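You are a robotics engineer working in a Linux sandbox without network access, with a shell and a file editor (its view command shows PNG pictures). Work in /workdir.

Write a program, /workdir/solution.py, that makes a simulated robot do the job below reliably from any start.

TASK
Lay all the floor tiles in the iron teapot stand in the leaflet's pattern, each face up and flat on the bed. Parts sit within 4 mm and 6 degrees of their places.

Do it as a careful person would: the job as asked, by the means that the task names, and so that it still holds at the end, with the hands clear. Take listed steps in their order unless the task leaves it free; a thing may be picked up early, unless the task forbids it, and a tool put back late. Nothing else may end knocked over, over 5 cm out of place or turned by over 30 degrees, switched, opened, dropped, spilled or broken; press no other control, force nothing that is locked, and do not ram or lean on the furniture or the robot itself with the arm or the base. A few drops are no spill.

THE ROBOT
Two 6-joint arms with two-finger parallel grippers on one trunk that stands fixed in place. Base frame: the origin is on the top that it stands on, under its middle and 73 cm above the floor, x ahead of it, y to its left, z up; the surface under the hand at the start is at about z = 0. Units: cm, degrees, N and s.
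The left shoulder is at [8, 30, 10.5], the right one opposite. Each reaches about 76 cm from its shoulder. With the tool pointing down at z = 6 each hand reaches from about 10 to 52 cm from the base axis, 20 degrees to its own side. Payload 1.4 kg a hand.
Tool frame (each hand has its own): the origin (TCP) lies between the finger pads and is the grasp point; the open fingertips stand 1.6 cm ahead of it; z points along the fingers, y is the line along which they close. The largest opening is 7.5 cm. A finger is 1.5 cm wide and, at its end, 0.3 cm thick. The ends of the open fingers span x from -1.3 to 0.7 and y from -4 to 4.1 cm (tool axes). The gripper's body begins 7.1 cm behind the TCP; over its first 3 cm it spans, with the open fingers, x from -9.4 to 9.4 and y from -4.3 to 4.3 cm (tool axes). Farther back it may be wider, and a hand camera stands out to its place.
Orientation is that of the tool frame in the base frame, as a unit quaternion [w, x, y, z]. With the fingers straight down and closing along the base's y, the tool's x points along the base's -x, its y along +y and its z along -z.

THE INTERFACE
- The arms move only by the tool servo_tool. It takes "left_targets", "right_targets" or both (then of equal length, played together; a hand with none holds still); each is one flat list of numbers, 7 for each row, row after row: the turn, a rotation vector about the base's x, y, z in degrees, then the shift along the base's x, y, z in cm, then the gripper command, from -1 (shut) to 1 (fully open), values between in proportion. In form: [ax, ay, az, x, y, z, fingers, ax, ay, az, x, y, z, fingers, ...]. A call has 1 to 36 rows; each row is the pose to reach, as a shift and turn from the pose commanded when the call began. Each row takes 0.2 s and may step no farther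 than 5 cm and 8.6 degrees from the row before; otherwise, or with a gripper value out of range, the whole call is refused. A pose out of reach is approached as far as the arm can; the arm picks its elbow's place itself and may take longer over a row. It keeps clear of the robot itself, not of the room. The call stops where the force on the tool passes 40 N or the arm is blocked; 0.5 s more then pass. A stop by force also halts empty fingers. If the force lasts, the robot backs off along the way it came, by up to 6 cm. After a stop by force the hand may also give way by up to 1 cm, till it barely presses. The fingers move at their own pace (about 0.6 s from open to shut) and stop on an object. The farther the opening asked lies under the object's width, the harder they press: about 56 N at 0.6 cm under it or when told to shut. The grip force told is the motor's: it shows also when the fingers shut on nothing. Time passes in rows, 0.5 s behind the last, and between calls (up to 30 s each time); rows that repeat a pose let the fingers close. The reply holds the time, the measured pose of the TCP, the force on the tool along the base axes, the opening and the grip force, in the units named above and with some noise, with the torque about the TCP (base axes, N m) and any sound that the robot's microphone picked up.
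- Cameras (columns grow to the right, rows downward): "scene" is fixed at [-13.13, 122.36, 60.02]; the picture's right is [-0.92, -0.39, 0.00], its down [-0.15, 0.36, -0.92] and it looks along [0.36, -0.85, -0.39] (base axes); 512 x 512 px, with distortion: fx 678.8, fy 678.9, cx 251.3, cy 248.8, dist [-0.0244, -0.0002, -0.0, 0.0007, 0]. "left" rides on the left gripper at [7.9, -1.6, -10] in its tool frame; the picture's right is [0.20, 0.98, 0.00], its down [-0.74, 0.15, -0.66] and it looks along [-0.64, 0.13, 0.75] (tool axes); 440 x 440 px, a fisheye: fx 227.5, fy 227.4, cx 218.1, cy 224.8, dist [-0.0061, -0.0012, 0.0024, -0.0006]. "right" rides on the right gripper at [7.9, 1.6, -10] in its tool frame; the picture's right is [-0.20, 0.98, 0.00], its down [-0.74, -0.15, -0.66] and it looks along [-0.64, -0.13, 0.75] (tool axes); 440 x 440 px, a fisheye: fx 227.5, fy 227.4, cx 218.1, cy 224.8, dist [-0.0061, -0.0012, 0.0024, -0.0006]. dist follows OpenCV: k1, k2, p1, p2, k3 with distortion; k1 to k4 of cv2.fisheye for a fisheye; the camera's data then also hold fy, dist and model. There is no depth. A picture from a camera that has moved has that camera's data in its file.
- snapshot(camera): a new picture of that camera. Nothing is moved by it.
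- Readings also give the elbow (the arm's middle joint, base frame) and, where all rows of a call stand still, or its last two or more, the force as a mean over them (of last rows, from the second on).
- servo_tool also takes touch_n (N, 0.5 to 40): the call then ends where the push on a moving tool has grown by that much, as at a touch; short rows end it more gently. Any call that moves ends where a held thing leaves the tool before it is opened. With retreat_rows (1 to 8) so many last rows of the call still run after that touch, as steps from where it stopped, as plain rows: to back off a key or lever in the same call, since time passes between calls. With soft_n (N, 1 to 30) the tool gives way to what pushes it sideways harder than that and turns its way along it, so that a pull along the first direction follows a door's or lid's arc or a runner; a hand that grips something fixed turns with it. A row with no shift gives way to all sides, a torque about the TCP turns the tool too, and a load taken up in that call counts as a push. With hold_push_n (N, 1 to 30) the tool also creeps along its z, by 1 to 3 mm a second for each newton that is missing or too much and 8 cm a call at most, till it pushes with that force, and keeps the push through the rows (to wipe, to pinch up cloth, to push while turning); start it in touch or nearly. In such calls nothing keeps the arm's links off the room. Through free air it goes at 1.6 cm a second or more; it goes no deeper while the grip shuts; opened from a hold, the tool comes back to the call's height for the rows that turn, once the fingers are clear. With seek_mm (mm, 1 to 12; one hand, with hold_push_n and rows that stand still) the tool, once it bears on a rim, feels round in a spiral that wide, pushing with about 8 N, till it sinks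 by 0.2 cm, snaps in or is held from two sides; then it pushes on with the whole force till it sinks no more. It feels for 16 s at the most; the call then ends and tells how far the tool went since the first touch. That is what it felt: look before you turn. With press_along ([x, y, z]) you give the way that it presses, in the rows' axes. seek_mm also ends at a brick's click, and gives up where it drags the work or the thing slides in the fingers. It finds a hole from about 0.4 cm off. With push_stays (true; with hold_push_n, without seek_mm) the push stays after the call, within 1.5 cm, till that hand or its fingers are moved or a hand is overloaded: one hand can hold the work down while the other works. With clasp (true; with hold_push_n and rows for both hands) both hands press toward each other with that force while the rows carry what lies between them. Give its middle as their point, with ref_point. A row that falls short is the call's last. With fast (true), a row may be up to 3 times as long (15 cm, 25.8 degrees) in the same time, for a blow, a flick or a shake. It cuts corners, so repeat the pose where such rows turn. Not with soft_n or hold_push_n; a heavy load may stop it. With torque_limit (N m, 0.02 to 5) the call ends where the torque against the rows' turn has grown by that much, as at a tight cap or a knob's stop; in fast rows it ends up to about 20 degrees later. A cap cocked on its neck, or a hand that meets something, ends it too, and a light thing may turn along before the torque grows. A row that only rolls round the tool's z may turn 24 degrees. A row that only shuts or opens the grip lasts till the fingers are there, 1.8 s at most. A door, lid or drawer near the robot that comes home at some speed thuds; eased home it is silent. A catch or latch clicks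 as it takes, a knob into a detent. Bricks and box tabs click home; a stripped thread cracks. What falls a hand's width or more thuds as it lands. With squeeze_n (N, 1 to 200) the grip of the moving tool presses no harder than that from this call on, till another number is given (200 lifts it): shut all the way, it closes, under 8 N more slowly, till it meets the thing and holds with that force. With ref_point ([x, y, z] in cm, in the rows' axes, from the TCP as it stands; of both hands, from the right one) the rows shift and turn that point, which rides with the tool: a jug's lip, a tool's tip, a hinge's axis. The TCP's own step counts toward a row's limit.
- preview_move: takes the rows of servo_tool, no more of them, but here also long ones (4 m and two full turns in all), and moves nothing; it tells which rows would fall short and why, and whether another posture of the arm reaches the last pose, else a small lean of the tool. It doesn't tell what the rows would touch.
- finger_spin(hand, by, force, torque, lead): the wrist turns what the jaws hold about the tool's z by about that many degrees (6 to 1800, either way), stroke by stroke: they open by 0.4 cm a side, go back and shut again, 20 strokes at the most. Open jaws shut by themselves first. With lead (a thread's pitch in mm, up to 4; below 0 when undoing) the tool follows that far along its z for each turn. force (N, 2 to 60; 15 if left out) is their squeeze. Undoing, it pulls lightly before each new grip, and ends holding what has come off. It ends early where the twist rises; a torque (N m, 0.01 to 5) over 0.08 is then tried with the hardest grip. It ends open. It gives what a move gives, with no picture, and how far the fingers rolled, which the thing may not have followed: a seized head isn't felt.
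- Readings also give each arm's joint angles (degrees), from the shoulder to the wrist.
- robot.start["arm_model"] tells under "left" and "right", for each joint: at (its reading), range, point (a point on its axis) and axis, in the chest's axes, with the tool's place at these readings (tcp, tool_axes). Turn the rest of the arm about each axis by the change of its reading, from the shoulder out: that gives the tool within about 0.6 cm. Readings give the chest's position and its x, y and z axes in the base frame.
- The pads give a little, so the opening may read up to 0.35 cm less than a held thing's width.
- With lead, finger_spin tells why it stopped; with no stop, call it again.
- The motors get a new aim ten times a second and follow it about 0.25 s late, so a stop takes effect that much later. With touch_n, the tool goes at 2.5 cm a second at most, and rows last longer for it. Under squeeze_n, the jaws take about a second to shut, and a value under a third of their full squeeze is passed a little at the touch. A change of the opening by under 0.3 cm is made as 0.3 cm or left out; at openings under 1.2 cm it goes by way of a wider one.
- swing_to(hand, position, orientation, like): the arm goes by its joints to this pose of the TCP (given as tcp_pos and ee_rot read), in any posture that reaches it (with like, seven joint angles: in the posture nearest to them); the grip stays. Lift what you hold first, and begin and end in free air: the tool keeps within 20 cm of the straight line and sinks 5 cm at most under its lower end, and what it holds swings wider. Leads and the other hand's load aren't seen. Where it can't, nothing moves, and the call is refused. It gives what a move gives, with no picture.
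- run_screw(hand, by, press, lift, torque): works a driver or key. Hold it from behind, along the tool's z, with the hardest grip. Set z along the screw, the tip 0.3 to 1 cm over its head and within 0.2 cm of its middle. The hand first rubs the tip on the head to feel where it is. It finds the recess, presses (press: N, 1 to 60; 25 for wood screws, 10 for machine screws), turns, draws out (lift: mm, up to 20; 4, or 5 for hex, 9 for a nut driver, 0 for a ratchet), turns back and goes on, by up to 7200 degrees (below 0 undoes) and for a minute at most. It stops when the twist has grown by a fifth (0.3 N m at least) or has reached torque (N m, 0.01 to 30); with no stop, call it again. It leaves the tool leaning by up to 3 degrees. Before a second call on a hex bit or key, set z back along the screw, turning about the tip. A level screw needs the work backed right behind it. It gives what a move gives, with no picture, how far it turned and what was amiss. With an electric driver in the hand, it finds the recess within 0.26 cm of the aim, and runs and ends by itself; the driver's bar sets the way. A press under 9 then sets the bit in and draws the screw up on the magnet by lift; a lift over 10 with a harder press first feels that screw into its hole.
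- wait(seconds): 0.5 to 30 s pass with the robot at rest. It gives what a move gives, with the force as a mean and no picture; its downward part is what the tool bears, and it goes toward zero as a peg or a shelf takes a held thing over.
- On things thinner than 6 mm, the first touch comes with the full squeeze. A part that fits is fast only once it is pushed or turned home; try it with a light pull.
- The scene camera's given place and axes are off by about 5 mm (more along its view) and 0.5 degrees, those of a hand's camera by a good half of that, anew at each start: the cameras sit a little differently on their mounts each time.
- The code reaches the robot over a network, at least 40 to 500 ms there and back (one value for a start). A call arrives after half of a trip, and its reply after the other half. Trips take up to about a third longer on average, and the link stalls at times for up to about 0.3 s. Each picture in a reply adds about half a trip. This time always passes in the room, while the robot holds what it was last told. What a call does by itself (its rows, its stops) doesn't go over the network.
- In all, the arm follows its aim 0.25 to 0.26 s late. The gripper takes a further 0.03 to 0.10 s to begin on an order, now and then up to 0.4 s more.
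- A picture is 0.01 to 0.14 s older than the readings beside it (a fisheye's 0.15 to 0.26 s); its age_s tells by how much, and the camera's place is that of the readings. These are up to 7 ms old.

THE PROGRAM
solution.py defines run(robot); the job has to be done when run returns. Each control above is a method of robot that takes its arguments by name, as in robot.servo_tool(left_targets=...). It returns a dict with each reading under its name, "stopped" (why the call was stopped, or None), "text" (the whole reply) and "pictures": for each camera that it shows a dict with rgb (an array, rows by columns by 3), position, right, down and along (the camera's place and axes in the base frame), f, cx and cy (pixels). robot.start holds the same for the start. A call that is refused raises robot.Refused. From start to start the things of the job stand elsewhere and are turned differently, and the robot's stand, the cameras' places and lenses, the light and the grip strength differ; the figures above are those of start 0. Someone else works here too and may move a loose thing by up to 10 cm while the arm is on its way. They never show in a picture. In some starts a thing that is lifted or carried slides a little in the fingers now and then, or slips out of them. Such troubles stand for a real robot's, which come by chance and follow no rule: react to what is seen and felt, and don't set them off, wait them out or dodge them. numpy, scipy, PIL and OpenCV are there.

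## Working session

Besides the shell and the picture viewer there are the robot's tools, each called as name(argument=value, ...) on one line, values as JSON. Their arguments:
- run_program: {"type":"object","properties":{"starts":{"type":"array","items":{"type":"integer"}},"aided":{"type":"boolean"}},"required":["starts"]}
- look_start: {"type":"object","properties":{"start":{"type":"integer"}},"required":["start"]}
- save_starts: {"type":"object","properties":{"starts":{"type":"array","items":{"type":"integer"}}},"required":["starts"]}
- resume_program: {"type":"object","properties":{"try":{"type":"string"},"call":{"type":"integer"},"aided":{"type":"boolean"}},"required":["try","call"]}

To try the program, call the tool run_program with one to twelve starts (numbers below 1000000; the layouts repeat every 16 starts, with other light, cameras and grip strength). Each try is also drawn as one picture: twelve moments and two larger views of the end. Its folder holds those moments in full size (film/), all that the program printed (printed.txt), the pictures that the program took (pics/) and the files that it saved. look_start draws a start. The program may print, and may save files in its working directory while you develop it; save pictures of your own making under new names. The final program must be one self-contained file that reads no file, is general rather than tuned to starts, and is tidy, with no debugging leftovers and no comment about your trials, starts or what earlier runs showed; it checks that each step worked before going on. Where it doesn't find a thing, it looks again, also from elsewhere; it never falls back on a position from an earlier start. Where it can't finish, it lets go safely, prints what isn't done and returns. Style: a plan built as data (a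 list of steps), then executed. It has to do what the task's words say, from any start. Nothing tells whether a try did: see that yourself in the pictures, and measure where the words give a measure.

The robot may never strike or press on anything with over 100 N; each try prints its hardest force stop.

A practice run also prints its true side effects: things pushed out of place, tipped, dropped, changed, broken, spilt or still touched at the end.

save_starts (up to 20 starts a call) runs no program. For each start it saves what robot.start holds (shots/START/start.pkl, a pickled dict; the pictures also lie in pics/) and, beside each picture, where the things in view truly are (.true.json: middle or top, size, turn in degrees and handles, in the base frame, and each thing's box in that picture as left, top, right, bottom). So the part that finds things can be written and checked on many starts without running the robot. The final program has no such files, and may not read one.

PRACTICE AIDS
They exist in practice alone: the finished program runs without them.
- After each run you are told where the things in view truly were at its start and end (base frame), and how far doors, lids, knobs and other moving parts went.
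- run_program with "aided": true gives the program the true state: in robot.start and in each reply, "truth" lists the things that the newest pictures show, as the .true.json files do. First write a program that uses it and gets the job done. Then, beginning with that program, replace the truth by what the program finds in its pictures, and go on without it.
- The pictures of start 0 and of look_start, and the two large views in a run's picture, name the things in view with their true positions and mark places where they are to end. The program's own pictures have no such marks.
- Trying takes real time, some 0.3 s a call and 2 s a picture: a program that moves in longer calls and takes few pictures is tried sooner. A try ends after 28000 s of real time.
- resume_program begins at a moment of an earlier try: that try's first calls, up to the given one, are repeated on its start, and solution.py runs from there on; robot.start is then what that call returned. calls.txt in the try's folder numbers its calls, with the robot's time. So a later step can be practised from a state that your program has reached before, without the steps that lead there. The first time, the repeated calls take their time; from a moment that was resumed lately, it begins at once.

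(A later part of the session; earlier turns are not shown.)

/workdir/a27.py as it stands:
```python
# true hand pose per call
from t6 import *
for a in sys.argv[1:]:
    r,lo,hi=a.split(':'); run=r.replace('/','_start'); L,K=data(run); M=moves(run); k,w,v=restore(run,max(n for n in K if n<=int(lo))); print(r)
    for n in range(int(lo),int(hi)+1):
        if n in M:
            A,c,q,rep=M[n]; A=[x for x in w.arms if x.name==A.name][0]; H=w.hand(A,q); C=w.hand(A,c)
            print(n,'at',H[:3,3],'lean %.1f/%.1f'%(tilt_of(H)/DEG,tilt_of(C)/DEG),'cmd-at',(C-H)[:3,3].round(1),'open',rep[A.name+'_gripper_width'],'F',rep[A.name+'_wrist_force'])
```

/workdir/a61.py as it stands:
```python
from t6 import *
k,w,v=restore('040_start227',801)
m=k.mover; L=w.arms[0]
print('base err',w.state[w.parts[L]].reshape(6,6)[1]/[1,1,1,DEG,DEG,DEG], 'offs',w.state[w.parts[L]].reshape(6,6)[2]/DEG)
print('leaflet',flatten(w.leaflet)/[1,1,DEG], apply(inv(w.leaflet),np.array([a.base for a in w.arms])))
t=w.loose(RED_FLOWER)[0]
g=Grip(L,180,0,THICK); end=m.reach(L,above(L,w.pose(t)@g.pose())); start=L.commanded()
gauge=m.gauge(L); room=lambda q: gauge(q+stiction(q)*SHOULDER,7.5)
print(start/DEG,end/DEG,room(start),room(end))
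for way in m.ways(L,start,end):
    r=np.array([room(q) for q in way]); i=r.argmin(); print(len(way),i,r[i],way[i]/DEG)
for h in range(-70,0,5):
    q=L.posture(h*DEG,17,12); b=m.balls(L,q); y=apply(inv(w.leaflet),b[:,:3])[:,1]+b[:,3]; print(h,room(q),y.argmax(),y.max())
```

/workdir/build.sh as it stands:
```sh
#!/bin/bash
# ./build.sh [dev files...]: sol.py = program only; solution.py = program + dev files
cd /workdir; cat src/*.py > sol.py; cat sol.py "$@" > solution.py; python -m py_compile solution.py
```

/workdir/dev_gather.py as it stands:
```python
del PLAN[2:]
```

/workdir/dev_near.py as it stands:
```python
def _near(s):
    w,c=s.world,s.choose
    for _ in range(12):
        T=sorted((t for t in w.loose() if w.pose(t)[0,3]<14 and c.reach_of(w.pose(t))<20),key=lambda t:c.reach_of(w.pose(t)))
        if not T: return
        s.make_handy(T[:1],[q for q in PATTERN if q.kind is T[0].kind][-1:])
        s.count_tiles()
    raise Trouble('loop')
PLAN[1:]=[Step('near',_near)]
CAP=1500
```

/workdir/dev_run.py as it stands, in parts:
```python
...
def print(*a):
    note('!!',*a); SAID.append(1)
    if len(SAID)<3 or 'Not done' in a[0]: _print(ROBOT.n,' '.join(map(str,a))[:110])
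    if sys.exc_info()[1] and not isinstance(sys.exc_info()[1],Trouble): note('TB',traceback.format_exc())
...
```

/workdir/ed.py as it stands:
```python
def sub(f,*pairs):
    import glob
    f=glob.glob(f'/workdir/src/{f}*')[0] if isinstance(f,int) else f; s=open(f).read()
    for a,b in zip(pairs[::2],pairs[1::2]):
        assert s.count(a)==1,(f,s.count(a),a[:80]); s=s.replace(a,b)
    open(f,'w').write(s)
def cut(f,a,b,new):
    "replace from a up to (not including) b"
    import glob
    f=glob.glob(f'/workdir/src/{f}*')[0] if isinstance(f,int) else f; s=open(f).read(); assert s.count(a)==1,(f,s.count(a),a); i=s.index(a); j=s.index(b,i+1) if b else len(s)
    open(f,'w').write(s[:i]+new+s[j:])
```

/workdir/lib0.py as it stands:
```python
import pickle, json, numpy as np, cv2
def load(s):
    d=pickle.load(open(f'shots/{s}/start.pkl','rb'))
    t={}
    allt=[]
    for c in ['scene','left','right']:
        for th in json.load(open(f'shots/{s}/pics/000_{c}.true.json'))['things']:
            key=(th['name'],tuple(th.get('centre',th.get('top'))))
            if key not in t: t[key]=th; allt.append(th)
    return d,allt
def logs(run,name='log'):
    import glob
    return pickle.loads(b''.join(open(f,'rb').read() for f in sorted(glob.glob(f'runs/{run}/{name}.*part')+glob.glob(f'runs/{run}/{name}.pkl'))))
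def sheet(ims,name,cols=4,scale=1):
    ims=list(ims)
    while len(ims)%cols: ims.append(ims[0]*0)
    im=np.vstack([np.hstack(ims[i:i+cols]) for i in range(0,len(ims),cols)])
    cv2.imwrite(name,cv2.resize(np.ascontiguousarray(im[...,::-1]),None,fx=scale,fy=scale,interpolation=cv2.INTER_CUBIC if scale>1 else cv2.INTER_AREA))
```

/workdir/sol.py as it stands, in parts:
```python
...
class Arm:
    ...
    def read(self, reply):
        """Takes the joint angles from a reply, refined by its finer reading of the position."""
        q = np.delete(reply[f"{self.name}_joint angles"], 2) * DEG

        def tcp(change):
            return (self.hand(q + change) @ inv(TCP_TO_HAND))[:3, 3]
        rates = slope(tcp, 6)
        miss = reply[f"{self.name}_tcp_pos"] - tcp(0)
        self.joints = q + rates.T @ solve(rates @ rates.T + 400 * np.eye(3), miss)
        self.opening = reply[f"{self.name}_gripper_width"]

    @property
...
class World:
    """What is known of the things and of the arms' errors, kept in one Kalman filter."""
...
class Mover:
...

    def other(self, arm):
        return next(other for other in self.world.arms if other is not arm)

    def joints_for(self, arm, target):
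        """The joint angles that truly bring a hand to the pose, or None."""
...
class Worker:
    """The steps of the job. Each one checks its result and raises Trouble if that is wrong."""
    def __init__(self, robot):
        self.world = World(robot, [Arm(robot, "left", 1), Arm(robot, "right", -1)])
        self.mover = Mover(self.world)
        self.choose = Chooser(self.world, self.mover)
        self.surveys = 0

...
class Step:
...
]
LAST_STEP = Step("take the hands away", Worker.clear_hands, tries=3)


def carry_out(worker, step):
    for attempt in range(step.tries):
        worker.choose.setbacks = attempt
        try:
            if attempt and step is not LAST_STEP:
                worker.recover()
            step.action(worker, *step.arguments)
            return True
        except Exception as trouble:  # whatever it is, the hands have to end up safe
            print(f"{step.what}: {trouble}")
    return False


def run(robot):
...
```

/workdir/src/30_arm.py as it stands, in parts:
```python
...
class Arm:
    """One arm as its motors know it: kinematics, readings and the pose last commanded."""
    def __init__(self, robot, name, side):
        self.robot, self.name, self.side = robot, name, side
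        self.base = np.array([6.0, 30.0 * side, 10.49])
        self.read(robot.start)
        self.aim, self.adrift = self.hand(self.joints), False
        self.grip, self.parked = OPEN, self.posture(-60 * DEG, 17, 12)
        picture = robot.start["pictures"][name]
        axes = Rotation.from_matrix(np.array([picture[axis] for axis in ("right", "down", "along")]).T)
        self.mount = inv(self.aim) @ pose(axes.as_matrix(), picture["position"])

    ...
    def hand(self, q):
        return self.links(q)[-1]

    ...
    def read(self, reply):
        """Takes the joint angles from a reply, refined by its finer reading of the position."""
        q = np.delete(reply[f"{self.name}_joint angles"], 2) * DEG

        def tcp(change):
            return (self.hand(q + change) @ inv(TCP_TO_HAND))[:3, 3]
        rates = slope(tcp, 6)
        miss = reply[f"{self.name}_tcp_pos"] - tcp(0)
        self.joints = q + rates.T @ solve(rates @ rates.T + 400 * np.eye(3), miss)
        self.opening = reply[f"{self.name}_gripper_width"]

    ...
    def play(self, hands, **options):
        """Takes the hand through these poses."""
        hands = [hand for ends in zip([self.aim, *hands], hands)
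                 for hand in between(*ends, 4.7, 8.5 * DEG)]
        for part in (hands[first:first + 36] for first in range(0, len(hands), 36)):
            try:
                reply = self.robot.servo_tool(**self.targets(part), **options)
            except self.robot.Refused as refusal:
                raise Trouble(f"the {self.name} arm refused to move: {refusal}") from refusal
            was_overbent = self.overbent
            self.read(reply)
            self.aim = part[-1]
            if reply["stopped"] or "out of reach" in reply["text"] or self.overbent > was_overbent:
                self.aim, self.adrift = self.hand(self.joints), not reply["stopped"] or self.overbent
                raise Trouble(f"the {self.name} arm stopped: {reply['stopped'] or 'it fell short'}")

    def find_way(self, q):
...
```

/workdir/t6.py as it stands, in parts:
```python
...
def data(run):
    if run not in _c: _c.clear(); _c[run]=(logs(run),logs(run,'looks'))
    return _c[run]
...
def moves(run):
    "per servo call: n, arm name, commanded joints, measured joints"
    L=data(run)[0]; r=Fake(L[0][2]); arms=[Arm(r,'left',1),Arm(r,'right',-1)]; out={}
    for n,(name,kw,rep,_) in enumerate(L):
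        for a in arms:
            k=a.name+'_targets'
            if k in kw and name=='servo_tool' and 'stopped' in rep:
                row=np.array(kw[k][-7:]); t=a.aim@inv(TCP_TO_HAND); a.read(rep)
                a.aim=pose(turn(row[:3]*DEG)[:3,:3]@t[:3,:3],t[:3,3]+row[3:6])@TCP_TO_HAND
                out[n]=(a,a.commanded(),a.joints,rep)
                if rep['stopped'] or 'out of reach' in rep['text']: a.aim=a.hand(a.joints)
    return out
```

View /workdir/v/a.png

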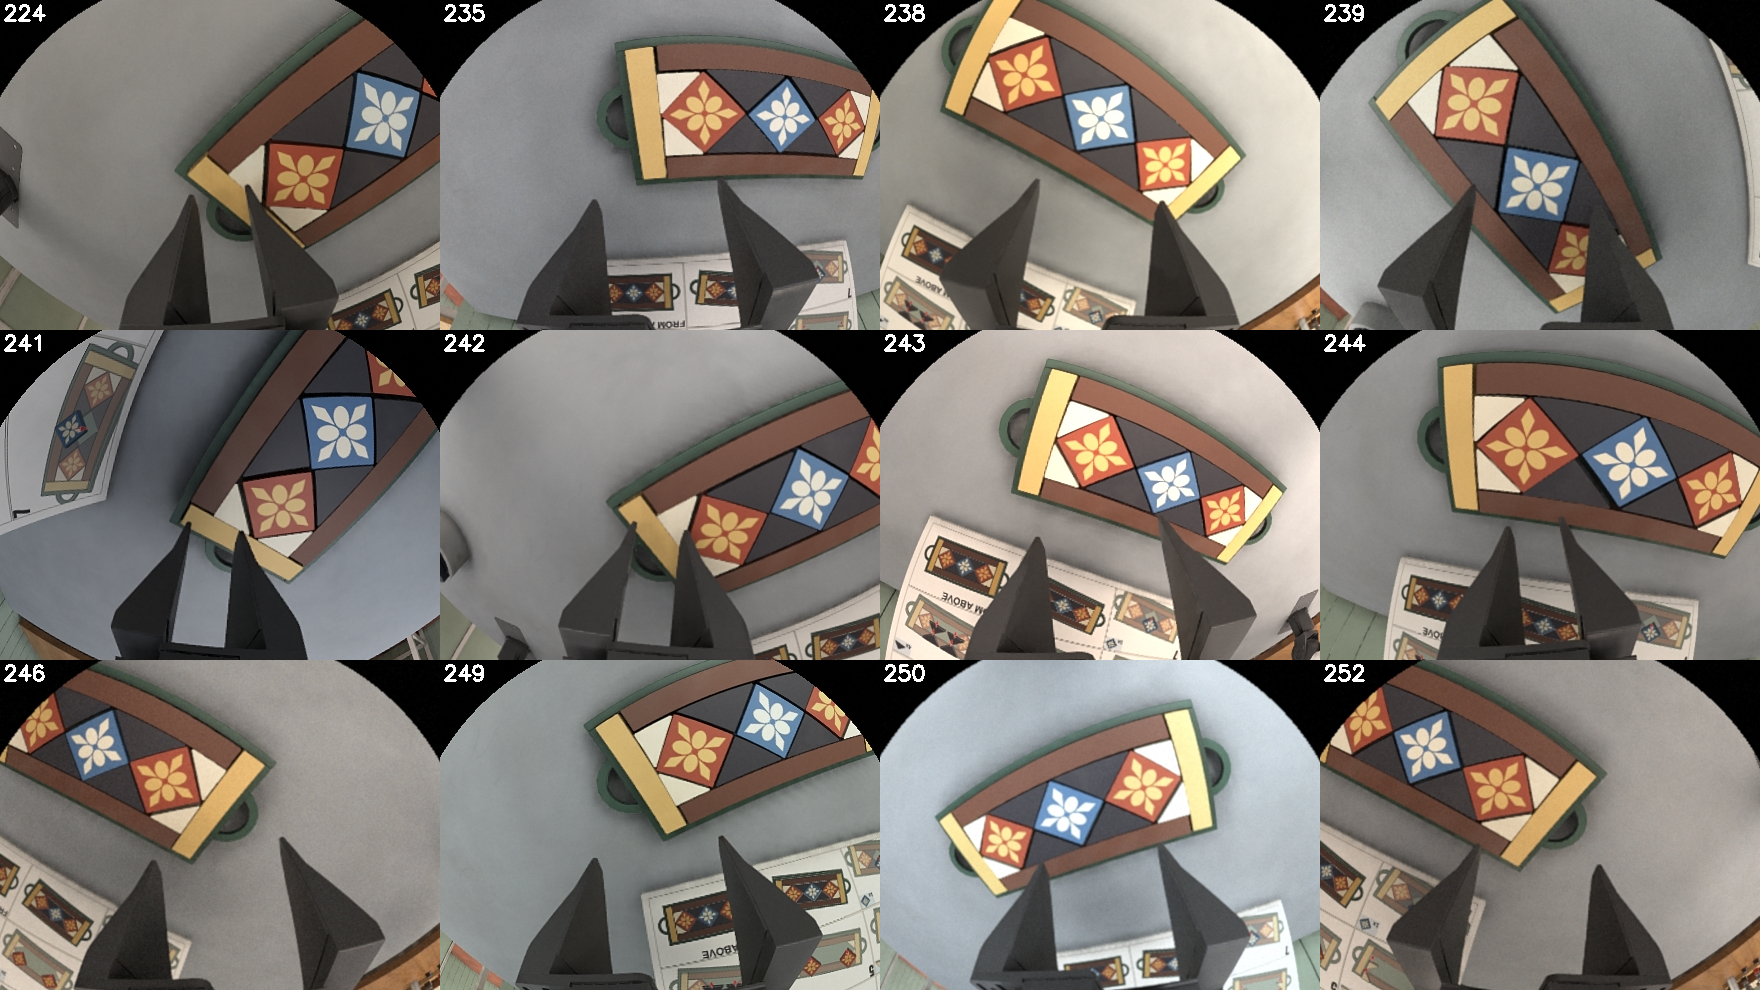

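```bash
cd /workdir && awk '$1>=755 && $1<=830' runs/041_start244/trace.txt | cut -c1-150; python3 a27.py 041/244:768:795; awk '$1>=1165 && $1<=1230' runs/041_start242/trace.txt | cut -c1-150;  python3 a27.py 041/242:1178:1200; python3 a51.py 041/242:1184:1192
```

```text
 758   unload ['[ 0.31 -0.08  0.67  1.08 -0.03] lag [ 0.03 -1.73  0.09 -0.13  0.04  0.  ]']
 760   slide ['[ 0.04 -0.04  0.67  0.68  0.06] lag [-0.16 -0.04 -0.05  0.17 -0.02 -0.15]']
 761   check_hold [ 0.08 -0.08  0.68  0.65  0.17] slip [-0.01 -0.    0.   -0.03 -0.13  0.03]
 763   slide ['[0.02 0.03 0.68 0.75 0.06] lag [-0.11 -0.01 -0.    0.04  0.   -0.12]']
 764   check_hold [0.06 0.   0.68 0.75 0.17] slip [-0.01 -0.    0.   -0.03 -0.14  0.06]
 769   let_go [ 0.06 -0.07  0.    0.02  0.13]
 773 push large triangle [  13.08  -22.81 -152.49] left tilt 20 [1.91 4.62 0.  ]
 781 !! lay the large triangle at (-3.6, -1.82): the left arm stopped: it fell short
 793   find_stand stand [ 39.67 -20.64 135.61]
 797 push large triangle [  13.08  -22.81 -152.48] right tilt 35 [3.54 3.54 0.  ]
 810   sink []
 818 take large triangle [  16.26  -19.47 -160.13] right 180 0
 830   take [ 0.01  0.04 -0.06 -0.04 -0.    0.29] open 3.35
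041/244
768 at [ 41.   -24.52   5.67] lean 0.5/1.0 cmd-at [0.2 0.1 0.5] open 7.45 F [-2.6, 0.1, -1.7]
771 at [ 12.78 -40.9   12.13] lean 0.9/0.8 cmd-at [-0.2  0.4 -0. ] open 7.45 F [3.1, 0.3, 1.3]
772 at [12.08 40.36 12.03] lean 1.7/2.3 cmd-at [-0.1 -0.3 -0.1] open 0.0 F [1.5, 1.6, 1.9]
775 at [ 12.23 -23.92   6.53] lean 19.5/20.0 cmd-at [-0.4 -0.6 -0.5] open 0.0 F [-1.4, 8.9, -1.8]
778 at [ 12.5  -25.03   2.4 ] lean 20.8/21.6 cmd-at [-0.6 -0.1  0.1] open 0.0 F [2.6, -5.0, 1.4]
779 at [ 11.96 -25.08   2.3 ] lean 21.3/21.6 cmd-at [-0.  -0.   0.2] open 0.0 F [0.6, -2.2, 0.6]
780 at [ 11.85 -24.73   0.25] lean 19.4/18.0 cmd-at [ 0.   0.3 -1.4] open 0.0 F [-0.6, 4.4, 1.9]
781 at [ 11.83 -24.73   0.22] lean 19.3/17.0 cmd-at [-0.   0.5 -2.5] open 0.0 F [-1.7, 7.7, 3.0]
783 at [ 11.9  -24.75   0.38] lean 19.5/22.0 cmd-at [-0.  -0.4  2.5] open 0.0 F [0.8, -0.6, -0.2]
784 at [ 11.75 -24.07   5.28] lean 18.9/20.8 cmd-at [ 0.  -0.4  2.2] open 0.0 F [-1.3, 5.5, -2.7]
786 at [28.22 30.37 10.05] lean 2.5/1.9 cmd-at [ 0.4 -0.1  1.9] open 0.0 F [-4.3, -0.5, -1.8]
787 at [28.54 30.56  9.93] lean 3.0/1.9 cmd-at [ 0.1 -0.3  2.1] open 0.0 F [-0.5, -0.1, -0.9]
788 at [28.62 30.2  12.02] lean 2.0/2.9 cmd-at [ 0.1 -0.3  2. ] open 0.0 F [-1.0, -1.2, -1.0]
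790 at [12.03 40.49 12.12] lean 1.7/3.6 cmd-at [-0.  -0.6  1.8] open 0.0 F [2.1, 0.9, 1.4]
792 at [ 42.14 -19.9    7.64] lean 0.4/0.5 cmd-at [ 0.6  0.2 -0.4] open 7.45 F [-5.9, -2.1, -0.6]
795 at [ 12.75 -41.02  12.17] lean 0.7/0.8 cmd-at [-0.2  0.5 -0.1] open 7.45 F [2.6, -1.6, 1.1]
1166   slide ['[0.01 0.17 0.64 1.2  0.19] lag [ 0.17 -0.01  0.02 -0.76 -0.02 -0.29]']
1167   check_hold [-0.    0.15  0.64  1.18  0.2 ] slip [ 0.01  0.01 -0.   -0.06  0.22  0.01]
1172   let_go [0.14 0.19 0.   0.02 0.79]
1172 set_right large triangle [-0.03  0.29  0.01  0.02 -0.79]
1182   sink []
1187   sink []
1188 !! lay the blue flower at (0, 0): the left arm stopped: it fell short
1199   find_stand stand [40.95 16.78 45.49]
1201 set_right large triangle [-0.1   0.2   0.    0.01 -1.03]
1209   sink []
1212   sink []
1218   drag True [ 0.21 -0.07 -0.  ]
1218 confirm large triangle [44.87 18.06 44.61]
1221   confirm large triangle [44.9  18.06 44.85]
1221   set_right [ 0.03  0.02 -0.    0.01 -0.68]
1221 take blue flower [32.22 32.45 82.58] left 0 0
041/242
1178 at [43.91 18.6   4.66] lean 7.4/6.7 cmd-at [ 0.2 -0.   0.4] open 3.04 F [-2.6, 0.5, -0.8]
1179 at [43.63 18.65  3.04] lean 9.6/10.9 cmd-at [-0.   0.1 -1. ] open 3.04 F [-4.3, 1.0, 1.8]
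1180 at [43.67 18.67  2.94] lean 9.7/12.2 cmd-at [-0.3  0.1 -1.8] open 3.04 F [-6.5, 2.1, 4.8]
1181 at [43.7  18.63  2.94] lean 10.0/12.4 cmd-at [-0.3  0.1 -1.9] open 3.04 F [-2.6, 0.6, 7.0]
1182 at [43.69 18.63  2.93] lean 10.0/12.9 cmd-at [-0.4  0.2 -2.3] open 3.04 F [-2.9, 1.1, 7.2]
1183 at [43.94 18.56  3.54] lean 9.5/10.4 cmd-at [-0.1 -0.1 -0.2] open 3.04 F [-7.3, 1.1, -0.6]
1184 at [43.79 18.58  3.08] lean 10.4/11.9 cmd-at [-0.1 -0.  -0.8] open 3.04 F [-6.0, 0.8, 0.5]
1185 at [43.8  18.57  2.98] lean 10.7/13.4 cmd-at [-0.4  0.  -1.7] open 3.04 F [-6.1, 1.5, 4.4]
1186 at [43.82 18.55  2.96] lean 11.0/13.9 cmd-at [-0.5  0.1 -2.1] open 3.04 F [-5.9, 1.9, 5.4]
1187 at [43.81 18.55  2.95] lean 11.1/14.4 cmd-at [-0.5  0.1 -2.4] open 3.04 F [-5.7, 1.9, 6.4]
1188 at [43.77 18.59  3.21] lean 11.1/14.4 cmd-at [-0.5  0.1 -2.6] open 3.36 F [-0.4, -0.3, 0.9]
1190 at [43.8  18.59  3.03] lean 7.9/8.1 cmd-at [ 0.3 -0.1  2.3] open 3.36 F [5.9, -1.3, 5.3]
1191 at [43.73 18.51  5.23] lean 5.0/4.4 cmd-at [ 0.6 -0.1  3.4] open 3.36 F [5.4, -0.7, 1.3]
1193 at [28.06 29.7   9.22] lean 2.7/1.9 cmd-at [ 0.4 -0.1  2.7] open 3.36 F [3.4, -1.5, 1.4]
1194 at [27.94 29.71  9.1 ] lean 2.1/1.9 cmd-at [ 0.6 -0.1  2.8] open 3.36 F [-1.8, -0.3, -0.3]
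1195 at [28.6  29.54 11.85] lean 1.9/1.7 cmd-at [ 0.5 -0.1  2.9] open 3.36 F [-0.3, 0.6, -0.4]
1197 at [43.64 15.64  7.5 ] lean 0.9/0.1 cmd-at [0.5 0.  2.4] open 3.36 F [-6.5, 2.4, -1.6]
1198 at [43.71 15.6   7.56] lean 1.1/0.1 cmd-at [0.4 0.1 2.3] open 7.49 F [4.4, -1.4, 1.1]
1184 [12. 46. 61. 82. 94. 64.] [ 0.2  1.7 -0.8  0.7  0.2  0.2] [43.67 18.55  2.31]  trunk 10.6 L0-[ 6. 30.  6.] other 45.6 L0-[  2. -23.  34.] cam 19.6 wrist 27.0 up 20.2
1185 [12. 48. 62. 82. 94. 64.] [ 0.2  2.8 -0.3  0.3  0.2  0.2] [43.43 18.61  1.23]  trunk 10.5 L0-[ 6. 30.  6.] other 45.8 L0-[  2. -23.  34.] cam 19.6 wrist 27.2 up 20.2
1186 [12. 48. 62. 82. 94. 64.] [ 0.1  2.8  0.5 -0.4  0.2  0.2] [43.35 18.63  0.91]  trunk 10.5 L0-[ 6. 30.  6.] other 45.8 L0-[  2. -23.  34.] cam 19.6 wrist 27.3 up 20.2
1187 [12. 49. 62. 82. 94. 64.] [ 0.1  3.2  0.6 -0.5  0.2  0.2] [43.27 18.65  0.58]  trunk 10.5 L0-[ 6. 30.  6.] other 45.9 L0-[  2. -23.  34.] cam 19.6 wrist 27.3 up 20.2
1188 [12. 49. 62. 82. 94. 64.] [ 0.2  3.4  0.9 -0.9  0.3  0.3] [43.27 18.65  0.58]  trunk 10.5 L0-[ 6. 30.  6.] other 45.9 L0-[  2. -23.  34.] cam 19.6 wrist 27.3 up 20.2
1190 [12. 42. 61. 83. 94. 63.] [ 0.1  0.9 -6.7  6.   0.2 -0.1] [44.08 18.51  5.35]  trunk 10.6 L0-[ 6. 30.  6.] other 45.3 L0-[  2. -23.  34.] cam 19.3 wrist 26.2 up 20.0
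1191 [12. 37. 61. 83. 94. 63.] [-0.   0.5 -8.6  6.9  0.1 -0.1] [44.32 18.43  8.61]  trunk 10.7 L0-[ 6. 30.  6.] other 44.9 L0-[  2. -23.  34.] cam 19.3 wrist 26.0 up 20.0
```

```bash
cd /workdir && awk '$1>=590 && $1<=720' runs/041_start224/trace.txt | cut -c1-140 | grep -v 'check_hold\|hover\|slide\|unload'; echo; awk '$1>=865 && $1<=1010' runs/041_start246/trace.txt | cut -c1-140| grep -v 'check_hold\|hover\|slide\|unload'; python3 a27.py 041/246:952:966
```

```text
 593   let_go [ 0.09 -0.    0.    0.01  0.64]
 593 take large triangle [ 47.56  38.62 -91.05] left 0 0
 598 !! lay the large triangle at (3.6, 1.82): a large triangle doesn't lie as it was last seen
 602   find_stand stand [31.98  5.27 91.32]
 604 take large triangle [ 33.37 -22.84 100.2 ] right 180 12
 617   take [-0.14  0.04 -0.01 -0.05  0.1  -0.23] open 3.34
 633 !! lay the large triangle at (3.6, 1.82): the right hand doesn't get to its place
 644   find_stand stand [31.98  5.29 91.37]
 644 set_aside [ 32.5 -33.2 152.6]
 648 !! lay the large triangle at (3.6, 1.82): the right arm stopped: stopped in row 7 (right hand): the held thing left the tool; the comma
 654   find_stand stand [31.97  5.3  91.38]
 654 search_near [ 30.26 -35.34   1.2 ]
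 672   best_pose large triangle merit 0.10 [  26.67  -34.61 -159.44] z 0.00 tilt 0
 672   best_pose large triangle on its face merit 1.04 [ 28.23 -33.94 -13.63] z -0.19 tilt 4
 672   best_pose large triangle on its edge merit 0.07 [ 27.93 -36.03 167.51] z 0.00 tilt 0
 672   best_pose large triangle on its edge merit 0.08 [ 26.58 -32.91  18.18] z 0.00 tilt 0
 672   enter large triangle on its face [ 28.3  -33.9  -13.63] z -0.2 tilt 4
 674 rescue large triangle on its face [ 28.3  -33.9  -13.63]
 674 take large triangle on its face [ 28.3  -33.9  -13.63] right 0 0
 685   take [ 0.01  0.03 -0.01  0.88  2.53 -0.12] open 3.36
 685   meeting [22.  0. 18.] [ 33.  -5. 109.  51.  45.  53.] [ 89. -16. 120.  34. 124. -83.]
 699   hand_over 1.15
 702   leaning [21.11  1.96  2.6 ] q [ 35.32  19.65 121.24  30.48  34.02   4.75]
 708   sink ['[   0.83   10.64    1.22  146.59 -162.41] lag [-0.11  1.82 -0.35 -0.02 -0.57 -0.25]']
 712 search_near [21.11  1.96  2.6 ]

 871   let_go [0.04 0.   0.   0.03 0.09]
 871 take blue flower [38.22 29.88 42.18] left 0 0
 884 !! lay the blue flower at (0, 0): the left arm stopped: stopped in row 5 (left hand): the held thing left the tool; the commanded pose 
 891   find_stand stand [ 32.32 -14.57  91.02]
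 891 search_near [38.09 29.8   1.2 ]
 911 take blue flower [38.56 29.8  41.14] left 0 0
 923   take [ 0.1   0.04  0.09 -0.08 -0.11  0.21] open 4.95
 923 set_aside [20.    1.   41.14]
 925 !! lay the blue flower at (0, 0): the left arm stopped: stopped in row 14 (left hand): the held thing left the tool; the commanded pose
 932   find_stand stand [ 32.33 -14.57  91.03]
 932 search_near [20.19  1.21  1.2 ]
 954 take blue flower [23.19  2.97 41.18] right 90 0
 962 !! lay the blue flower at (0, 0): the right hand doesn't get to its place
 973   find_stand stand [ 32.33 -14.55  91.05]
 975 take blue flower [23.19  2.98 41.24] right 0 0
 987   take [-0.09 -0.02 -0.04 -0.03  0.18  0.25] open 4.95
 998   sink ['[-0.17  0.21  0.47  1.76 -0.24] lag [-0.01  1.65  0.19 -0.24  0.02 -0.08]']
041/246
954 at [ 13.39 -41.87  12.39] lean 2.9/1.9 cmd-at [-0.6  1.  -0.3] open 7.5 F [1.9, -0.2, 2.1]
956 at [23.27  1.97  5.92] lean 1.7/0.4 cmd-at [-0.1  1.1 -0.5] open 7.5 F [-1.9, -3.5, -1.2]
958 at [23.25  2.03  5.92] lean 1.8/0.4 cmd-at [-0.1  1.1 -0.5] open 6.6 F [-1.6, -3.7, -0.9]
960 at [23.58  2.6   2.23] lean 3.1/0.4 cmd-at [-0.4  0.4 -1.1] open 6.6 F [0.4, 0.5, 1.8]
961 at [23.5   2.27  1.14] lean 1.7/0.4 cmd-at [-0.3  0.8 -0. ] open 6.6 F [-0.3, -0.5, -0.8]
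962 at [23.25  2.55  0.96] lean 1.2/0.2 cmd-at [-0.3  0.8  0. ] open 6.6 F [-0.3, -0.4, -0.5]
964 at [23.54  2.56  2.74] lean 4.1/3.9 cmd-at [-0.2  0.7  0.3] open 6.6 F [0.5, 4.2, 0.8]
965 at [23.51  2.01  5.32] lean 2.5/2.1 cmd-at [-0.2  0.9  0.8] open 6.6 F [-1.7, -0.3, -2.5]
```

```bash
cd /workdir && cat > a62.py <<'EOF'
from t6 import *
np.set_printoptions(precision=2,suppress=True,linewidth=200)
for run in sys.argv[1:]:
    run=run.replace('/','_start'); L=data(run)[0]; prev=None
    for n,(name,kw,rep,_) in enumerate(L):
        if name=='servo_tool' and rep.get('stopped'):
            o='right' if 'left_targets' in kw else 'left'
            seq=[(m,np.array(L[m][2][o+'_tcp_pos'])) for m in range(n-3,n+5) if o+'_tcp_pos' in L[m][2] and o+'_targets' not in L[m][1]]
            print(run,n,o,*[f'{m}{p}' for m,p in seq[::2]]); print('   ',rep['stopped'][:200])
EOF
python3 a62.py 041/246 041/239; python3 a27.py 041/246:700:960 | awk '$4 ~ /^-4[01]/ || $5 ~ /^-4[01]/' | head; python3 a27.py 041/224:615:640
```

```text
041_start246 225 left 222[12.42 41.3  13.46] 225[12.42 41.3  13.46] 228[12.46 41.34 13.45]
    stopped in row 6 (right hand): the held thing left the tool; the commanded pose is now the measured one
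041_start246 884 right 881[ 12.61 -41.3   13.52] 884[ 12.61 -41.29  13.52] 886[ 12.62 -41.34  13.52]
    stopped in row 5 (left hand): the held thing left the tool; the commanded pose is now the measured one
041_start246 925 right 922[ 12.79 -41.61  13.7 ] 925[ 12.79 -41.63  13.7 ] 927[ 12.79 -41.63  13.7 ]
    stopped in row 14 (left hand): the held thing left the tool; the commanded pose is now the measured one
041_start239 154 right 151[ 12.28 -40.72  13.39] 154[ 12.28 -40.71  13.4 ] 157[ 12.28 -40.71  13.4 ]
    stopped in row 5 (left hand): the held thing left the tool; the commanded pose is now the measured one
041_start239 230 right 227[ 12.52 -41.11  13.49] 230[ 12.53 -41.14  13.48] 232[ 12.53 -41.14  13.48]
    stopped in row 7 (left hand): the held thing left the tool; the commanded pose is now the measured one
041_start239 355 left 352[12.68 41.22 13.58] 355[12.69 41.24 13.59] 358[12.69 41.25 13.59]
    stopped in row 4 (right hand): the held thing left the tool; the commanded pose is now the measured one
705 at [ 12.89 -41.33  12.2 ] lean 2.1/1.9 cmd-at [-0.2  0.4 -0.2] open 7.45 F [1.1, -0.1, 1.3]
778 at [ 12.95 -41.18  12.08] lean 1.9/1.9 cmd-at [-0.2  0.4 -0.1] open 7.5 F [2.7, -0.8, 2.5]
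804 at [ 12.93 -41.16  12.09] lean 2.0/1.9 cmd-at [-0.2  0.3 -0.1] open 4.22 F [0.5, -0.8, 1.6]
873 at [ 12.89 -41.31  12.09] lean 2.2/1.9 cmd-at [-0.1  0.4 -0. ] open 7.5 F [2.4, -2.0, 1.8]
893 at [ 13.11 -41.59  12.26] lean 2.6/1.9 cmd-at [-0.4  0.7 -0.2] open 7.5 F [1.1, -1.4, 1.0]
954 at [ 13.36 -41.95  12.39] lean 3.0/1.9 cmd-at [-0.6  1.  -0.3] open 7.5 F [1.9, -0.2, 2.1]
041/224
616 at [ 33.74 -22.75   2.03] lean 12.0/12.4 cmd-at [0.3 0.  0.7] open 3.34 F [0.5, 0.1, -2.4]
617 at [ 33.21 -22.9    4.83] lean 12.0/12.1 cmd-at [0.4 0.  1. ] open 3.34 F [0.1, 0.6, -2.4]
619 at [30.53  8.33  5.92] lean 12.1/12.0 cmd-at [-0.3  0.4 -0.3] open 3.34 F [-4.7, -5.6, -2.6]
621 at [30.6   8.38  4.54] lean 12.2/12.5 cmd-at [-0.4  0.2 -0.2] open 3.34 F [1.3, 1.2, 1.5]
622 at [30.19  8.37  4.11] lean 12.0/12.5 cmd-at [0.  0.2 0.2] open 3.34 F [0.4, 0.5, -1.0]
623 at [30.21  8.56  3.91] lean 12.3/12.9 cmd-at [-0.   0.2  0.4] open 3.34 F [1.2, 0.2, -0.1]
624 at [29.97  8.7   4.18] lean 12.5/13.0 cmd-at [0.2 0.1 0.3] open 3.34 F [-1.4, -1.4, -1.7]
625 at [30.19  8.62  3.7 ] lean 12.2/13.0 cmd-at [0.  0.2 0.8] open 3.34 F [3.0, 4.8, 1.6]
626 at [30.07  8.69  4.41] lean 12.7/13.2 cmd-at [0.1 0.1 0.4] open 3.34 F [0.1, -0.2, -0.5]
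627 at [30.04  8.61  3.94] lean 12.3/13.0 cmd-at [0.2 0.1 0.7] open 3.34 F [-2.8, -4.3, -1.5]
628 at [30.14  8.67  4.69] lean 12.9/13.1 cmd-at [0.1 0.1 0.1] open 3.34 F [-1.8, -2.1, -1.1]
629 at [30.03  8.64  4.06] lean 12.3/12.8 cmd-at [0.2 0.1 0.3] open 3.34 F [-0.6, -2.1, -1.6]
631 at [30.11  8.69  4.17] lean 12.5/13.0 cmd-at [0.2 0.1 0.3] open 3.34 F [-1.0, -1.9, -1.3]
632 at [30.04  8.35  3.64] lean 11.9/13.0 cmd-at [0.3 0.4 0.9] open 3.34 F [-1.6, -1.7, -2.6]
633 at [30.35  8.86  4.66] lean 13.1/13.3 cmd-at [0.  0.1 0.1] open 3.34 F [-0.7, -0.4, -0.7]
634 at [30.37  8.83  4.66] lean 13.1/13.3 cmd-at [-0.   0.1  0.1] open 3.34 F [-0.3, -0.9, -0.8]
635 at [30.37  8.83  4.66] lean 13.1/13.3 cmd-at [-0.   0.1  0.1] open 3.34 F [-0.3, -1.0, 0.2]
637 at [ 30.42 -29.54  12.2 ] lean 3.3/3.4 cmd-at [-0.3 -0.2  0.3] open 3.34 F [3.5, 0.7, 1.8]
638 at [ 30.04 -29.68  12.33] lean 3.2/3.4 cmd-at [ 0.1 -0.1  0.2] open 3.34 F [-0.7, 0.5, -0.5]
639 at [ 29.94 -30.06  11.9 ] lean 2.5/2.7 cmd-at [-0.  -0.   0.2] open 3.34 F [1.0, 0.9, -0.2]
```

```bash
cd /workdir && grep -n 'other(' src/*.py dev_run.py dev_drop.py dev_near.py dev_gather.py; python3 - <<'EOF'
from ed import *
import re,glob
sub(60,'''    def other(self, arm):
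        return next(other for other in self.world.arms if other is not arm)

''','')
for f in glob.glob('src/*.py'):
    s=open(f).read(); t=re.sub(r'(?:self\.mover|mover|self)\.other\(([\w.]+)\)',r'\1.other',s)
    if t!=s: open(f,'w').write(t)
sub(30,'''        self.robot, self.name, self.side = robot, name, side
''','''        self.robot, self.name, self.side, self.other = robot, name, side, None
''','''            self.aim = part[-1]
''','''            self.aim = part[-1]
            if reply["stopped"]:  # both arms now aim at where they are
                self.other.read(reply)
                self.other.aim = self.other.hand(self.other.joints)
''')
sub(80,'''        self.world = World(robot, [Arm(robot, "left", 1), Arm(robot, "right", -1)])
''','''        left, right = Arm(robot, "left", 1), Arm(robot, "right", -1)
        left.other, right.other = right, left
        self.world = World(robot, [left, right])
''')
EOF
./build.sh dev_log.py dev_run.py; python3 tidy.py; diff -r src_041 src; python3 a61.py | head -4
```

```text
src/60_motion.py:38:    def other(self, arm):
src/60_motion.py:56:        world, other = self.world, self.other(arm)
src/60_motion.py:137:        self.park(self.other(arm))
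src/60_motion.py:161:        self.park(self.other(arm))
src/70_choices.py:163:        def bother(spot):
src/80_skills.py:453:        mover, giver, taker = self.mover, tile.bearer, self.mover.other(tile.bearer)
src/80_skills.py:470:            mover.other(tile.bearer).set_fingers(OPEN)
src/80_skills.py:471:            for arm in (mover.other(tile.bearer), tile.bearer):
src/80_skills.py:511:                self.mover.park(self.mover.other(arm))
never read ['_', '__init__', '__post_init__', '__str__', 'run']
undefined []
long [] 115
blank3 [] trail 0
diff -r src_041/30_arm.py src/30_arm.py
56c56
<         self.robot, self.name, self.side = robot, name, side
---
>         self.robot, self.name, self.side, self.other = robot, name, side, None
165a166,168
>             if reply["stopped"]:  # both arms now aim at where they are
>                 self.other.read(reply)
>                 self.other.aim = self.other.hand(self.other.joints)
diff -r src_041/60_motion.py src/60_motion.py
38,40d37
<     def other(self, arm):
<         return next(other for other in self.world.arms if other is not arm)
< 
56c53
<         world, other = self.world, self.other(arm)
---
>         world, other = self.world, arm.other
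137c134
<         self.park(self.other(arm))
---
>         self.park(arm.other)
161c158
<         self.park(self.other(arm))
---
>         self.park(arm.other)
diff -r src_041/80_skills.py src/80_skills.py
17c17,19
<         self.world = World(robot, [Arm(robot, "left", 1), Arm(robot, "right", -1)])
---
>         left, right = Arm(robot, "left", 1), Arm(robot, "right", -1)
>         left.other, right.other = right, left
>         self.world = World(robot, [left, right])
453c455
<         mover, giver, taker = self.mover, tile.bearer, self.mover.other(tile.bearer)
---
>         mover, giver, taker = self.mover, tile.bearer, tile.bearer.other
470,471c472,473
<             mover.other(tile.bearer).set_fingers(OPEN)
<             for arm in (mover.other(tile.bearer), tile.bearer):
---
>             tile.bearer.other.set_fingers(OPEN)
>             for arm in (tile.bearer.other, tile.bearer):
511c513
<                 self.mover.park(self.mover.other(arm))
---
>                 self.mover.park(arm.other)
base err [-0.07  0.24  0.28  0.16 -1.07 -0.01] offs [ 0.84  0.13  1.01 -3.07 -0.99  1.3 ]
leaflet [ 52.61  -6.72 -46.31] [[-58.74  -8.34  10.49]
 [-15.36 -49.79  10.49]]
[-60.   -22.52 120.91  81.62  90.    -0.  ] [  30.01   13.8   102.92   65.49   90.34 -105.95] 0.4941311916054598 0.2067588191196933
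```

```bash
cd /workdir && python3 - <<'EOF'
import lib0,glob
L=lib0.logs('041_start250')
print([k for k in L[0][2] if k!='pictures'])
print({name for name,kw,rep,_ in L if 't' in rep},{name for name,kw,rep,_ in L if 't' not in rep}, L[-1][2]['t'])
import subprocess
r=subprocess.run('grep -l swing_to runs/03*/calls.txt',shell=True,capture_output=True,text=True).stdout.split(); print(r)
for f in r:
    d=f.split('/')[1]
    if glob.glob(f'runs/{d}/log.*part'):
        L=lib0.logs(d); print([list(rep) for name,kw,rep,_ in L if name=='swing_to'][:1]); break
EOF
grep -l swing_to runs/0[12]*/calls.txt | head
```

```text
['stopped', 'text', 't', 'left_tcp_pos', 'left_ee_rot', 'left_wrist_force', 'left_wrist_torque', 'left_gripper_width', 'left_grasp_force', 'left_joint angles', 'left_elbow', 'right_tcp_pos', 'right_ee_rot', 'right_wrist_force', 'right_wrist_torque', 'right_gripper_width', 'right_grasp_force', 'right_joint angles', 'right_elbow', 'chest position', 'chest axes', 'arm_model']
{'start', 'servo_tool'} {'preview_move', 'snapshot'} 2314.7
['runs/039_start92/calls.txt']
[['stopped', 'text', 't', 'left_tcp_pos', 'left_ee_rot', 'left_wrist_force', 'left_wrist_torque', 'left_gripper_width', 'left_grasp_force', 'left_joint angles', 'left_elbow', 'right_tcp_pos', 'right_ee_rot', 'right_wrist_force', 'right_wrist_torque', 'right_gripper_width', 'right_grasp_force', 'right_joint angles', 'right_elbow', 'chest position', 'chest axes', 'stops so far', 'stopped (left hand)', 'pictures']]
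runs/021_start100/calls.txt
runs/021_start101/calls.txt
runs/021_start102/calls.txt
runs/021_start103/calls.txt
runs/021_start109/calls.txt
runs/021_start111/calls.txt
runs/021_start96/calls.txt
runs/021_start99/calls.txt
```

```bash
cd /workdir && python3 - <<'EOF'
from ed import *
sub(30,'''        self.opening = reply[f"{self.name}_gripper_width"]
''','''        self.opening, self.clock = reply[f"{self.name}_gripper_width"], reply["t"]
''')
sub(90,'''LAST_STEP = Step("take the hands away", Worker.clear_hands, tries=3)
''','''LAST_STEP = Step("take the hands away", Worker.clear_hands, tries=3)
PATIENCE = 4 * 3600  # seconds, after which a step that fails isn't tried again
''','''            print(f"{step.what}: {trouble}")
''','''            print(f"{step.what}: {trouble}")
            if step is not LAST_STEP and any(arm.clock > PATIENCE for arm in worker.world.arms):
                break
''')
EOF
./build.sh; python3 tidy.py; cmp sol.py solution.py; tail -45 solution.py; grep -n -i 'start [0-9]\|layout\|trial\|debug\|open(\|pickle\|truth\|TODO' solution.py; rm -rf src_042; cp -r src src_042
```

```text
never read ['_', '__init__', '__post_init__', '__str__', 'run']
undefined []
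long [] 115
blank3 [] trail 0


# ------------------------------------------------------------------------------------ the plan

@dataclass
class Step:
    what: str
    action: object
    arguments: tuple = ()
    tries: int = 16


PLAN = [
    Step("find the stand, the leaflet and the tiles", Worker.survey, tries=3),
    Step("fetch the far tiles", Worker.gather, tries=20),
    *(Step(f"lay the {slot}", Worker.lay, (slot,)) for slot in PATTERN),
    Step("check the whole pattern", Worker.inspect, tries=4),
]
LAST_STEP = Step("take the hands away", Worker.clear_hands, tries=3)
PATIENCE = 4 * 3600  # seconds, after which a step that fails isn't tried again


def carry_out(worker, step):
    for attempt in range(step.tries):
        worker.choose.setbacks = attempt
        try:
            if attempt and step is not LAST_STEP:
                worker.recover()
            step.action(worker, *step.arguments)
            return True
        except Exception as trouble:  # whatever it is, the hands have to end up safe
            print(f"{step.what}: {trouble}")
            if step is not LAST_STEP and any(arm.clock > PATIENCE for arm in worker.world.arms):
                break
    return False


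def run(robot):
    worker = Worker(robot)
    for number, step in enumerate(PLAN):
        if not carry_out(worker, step):
            print("Not done:", "; ".join(left.what for left in PLAN[number:]))
            break
    if not carry_out(worker, LAST_STEP):
        print("Not done:", LAST_STEP.what)
```

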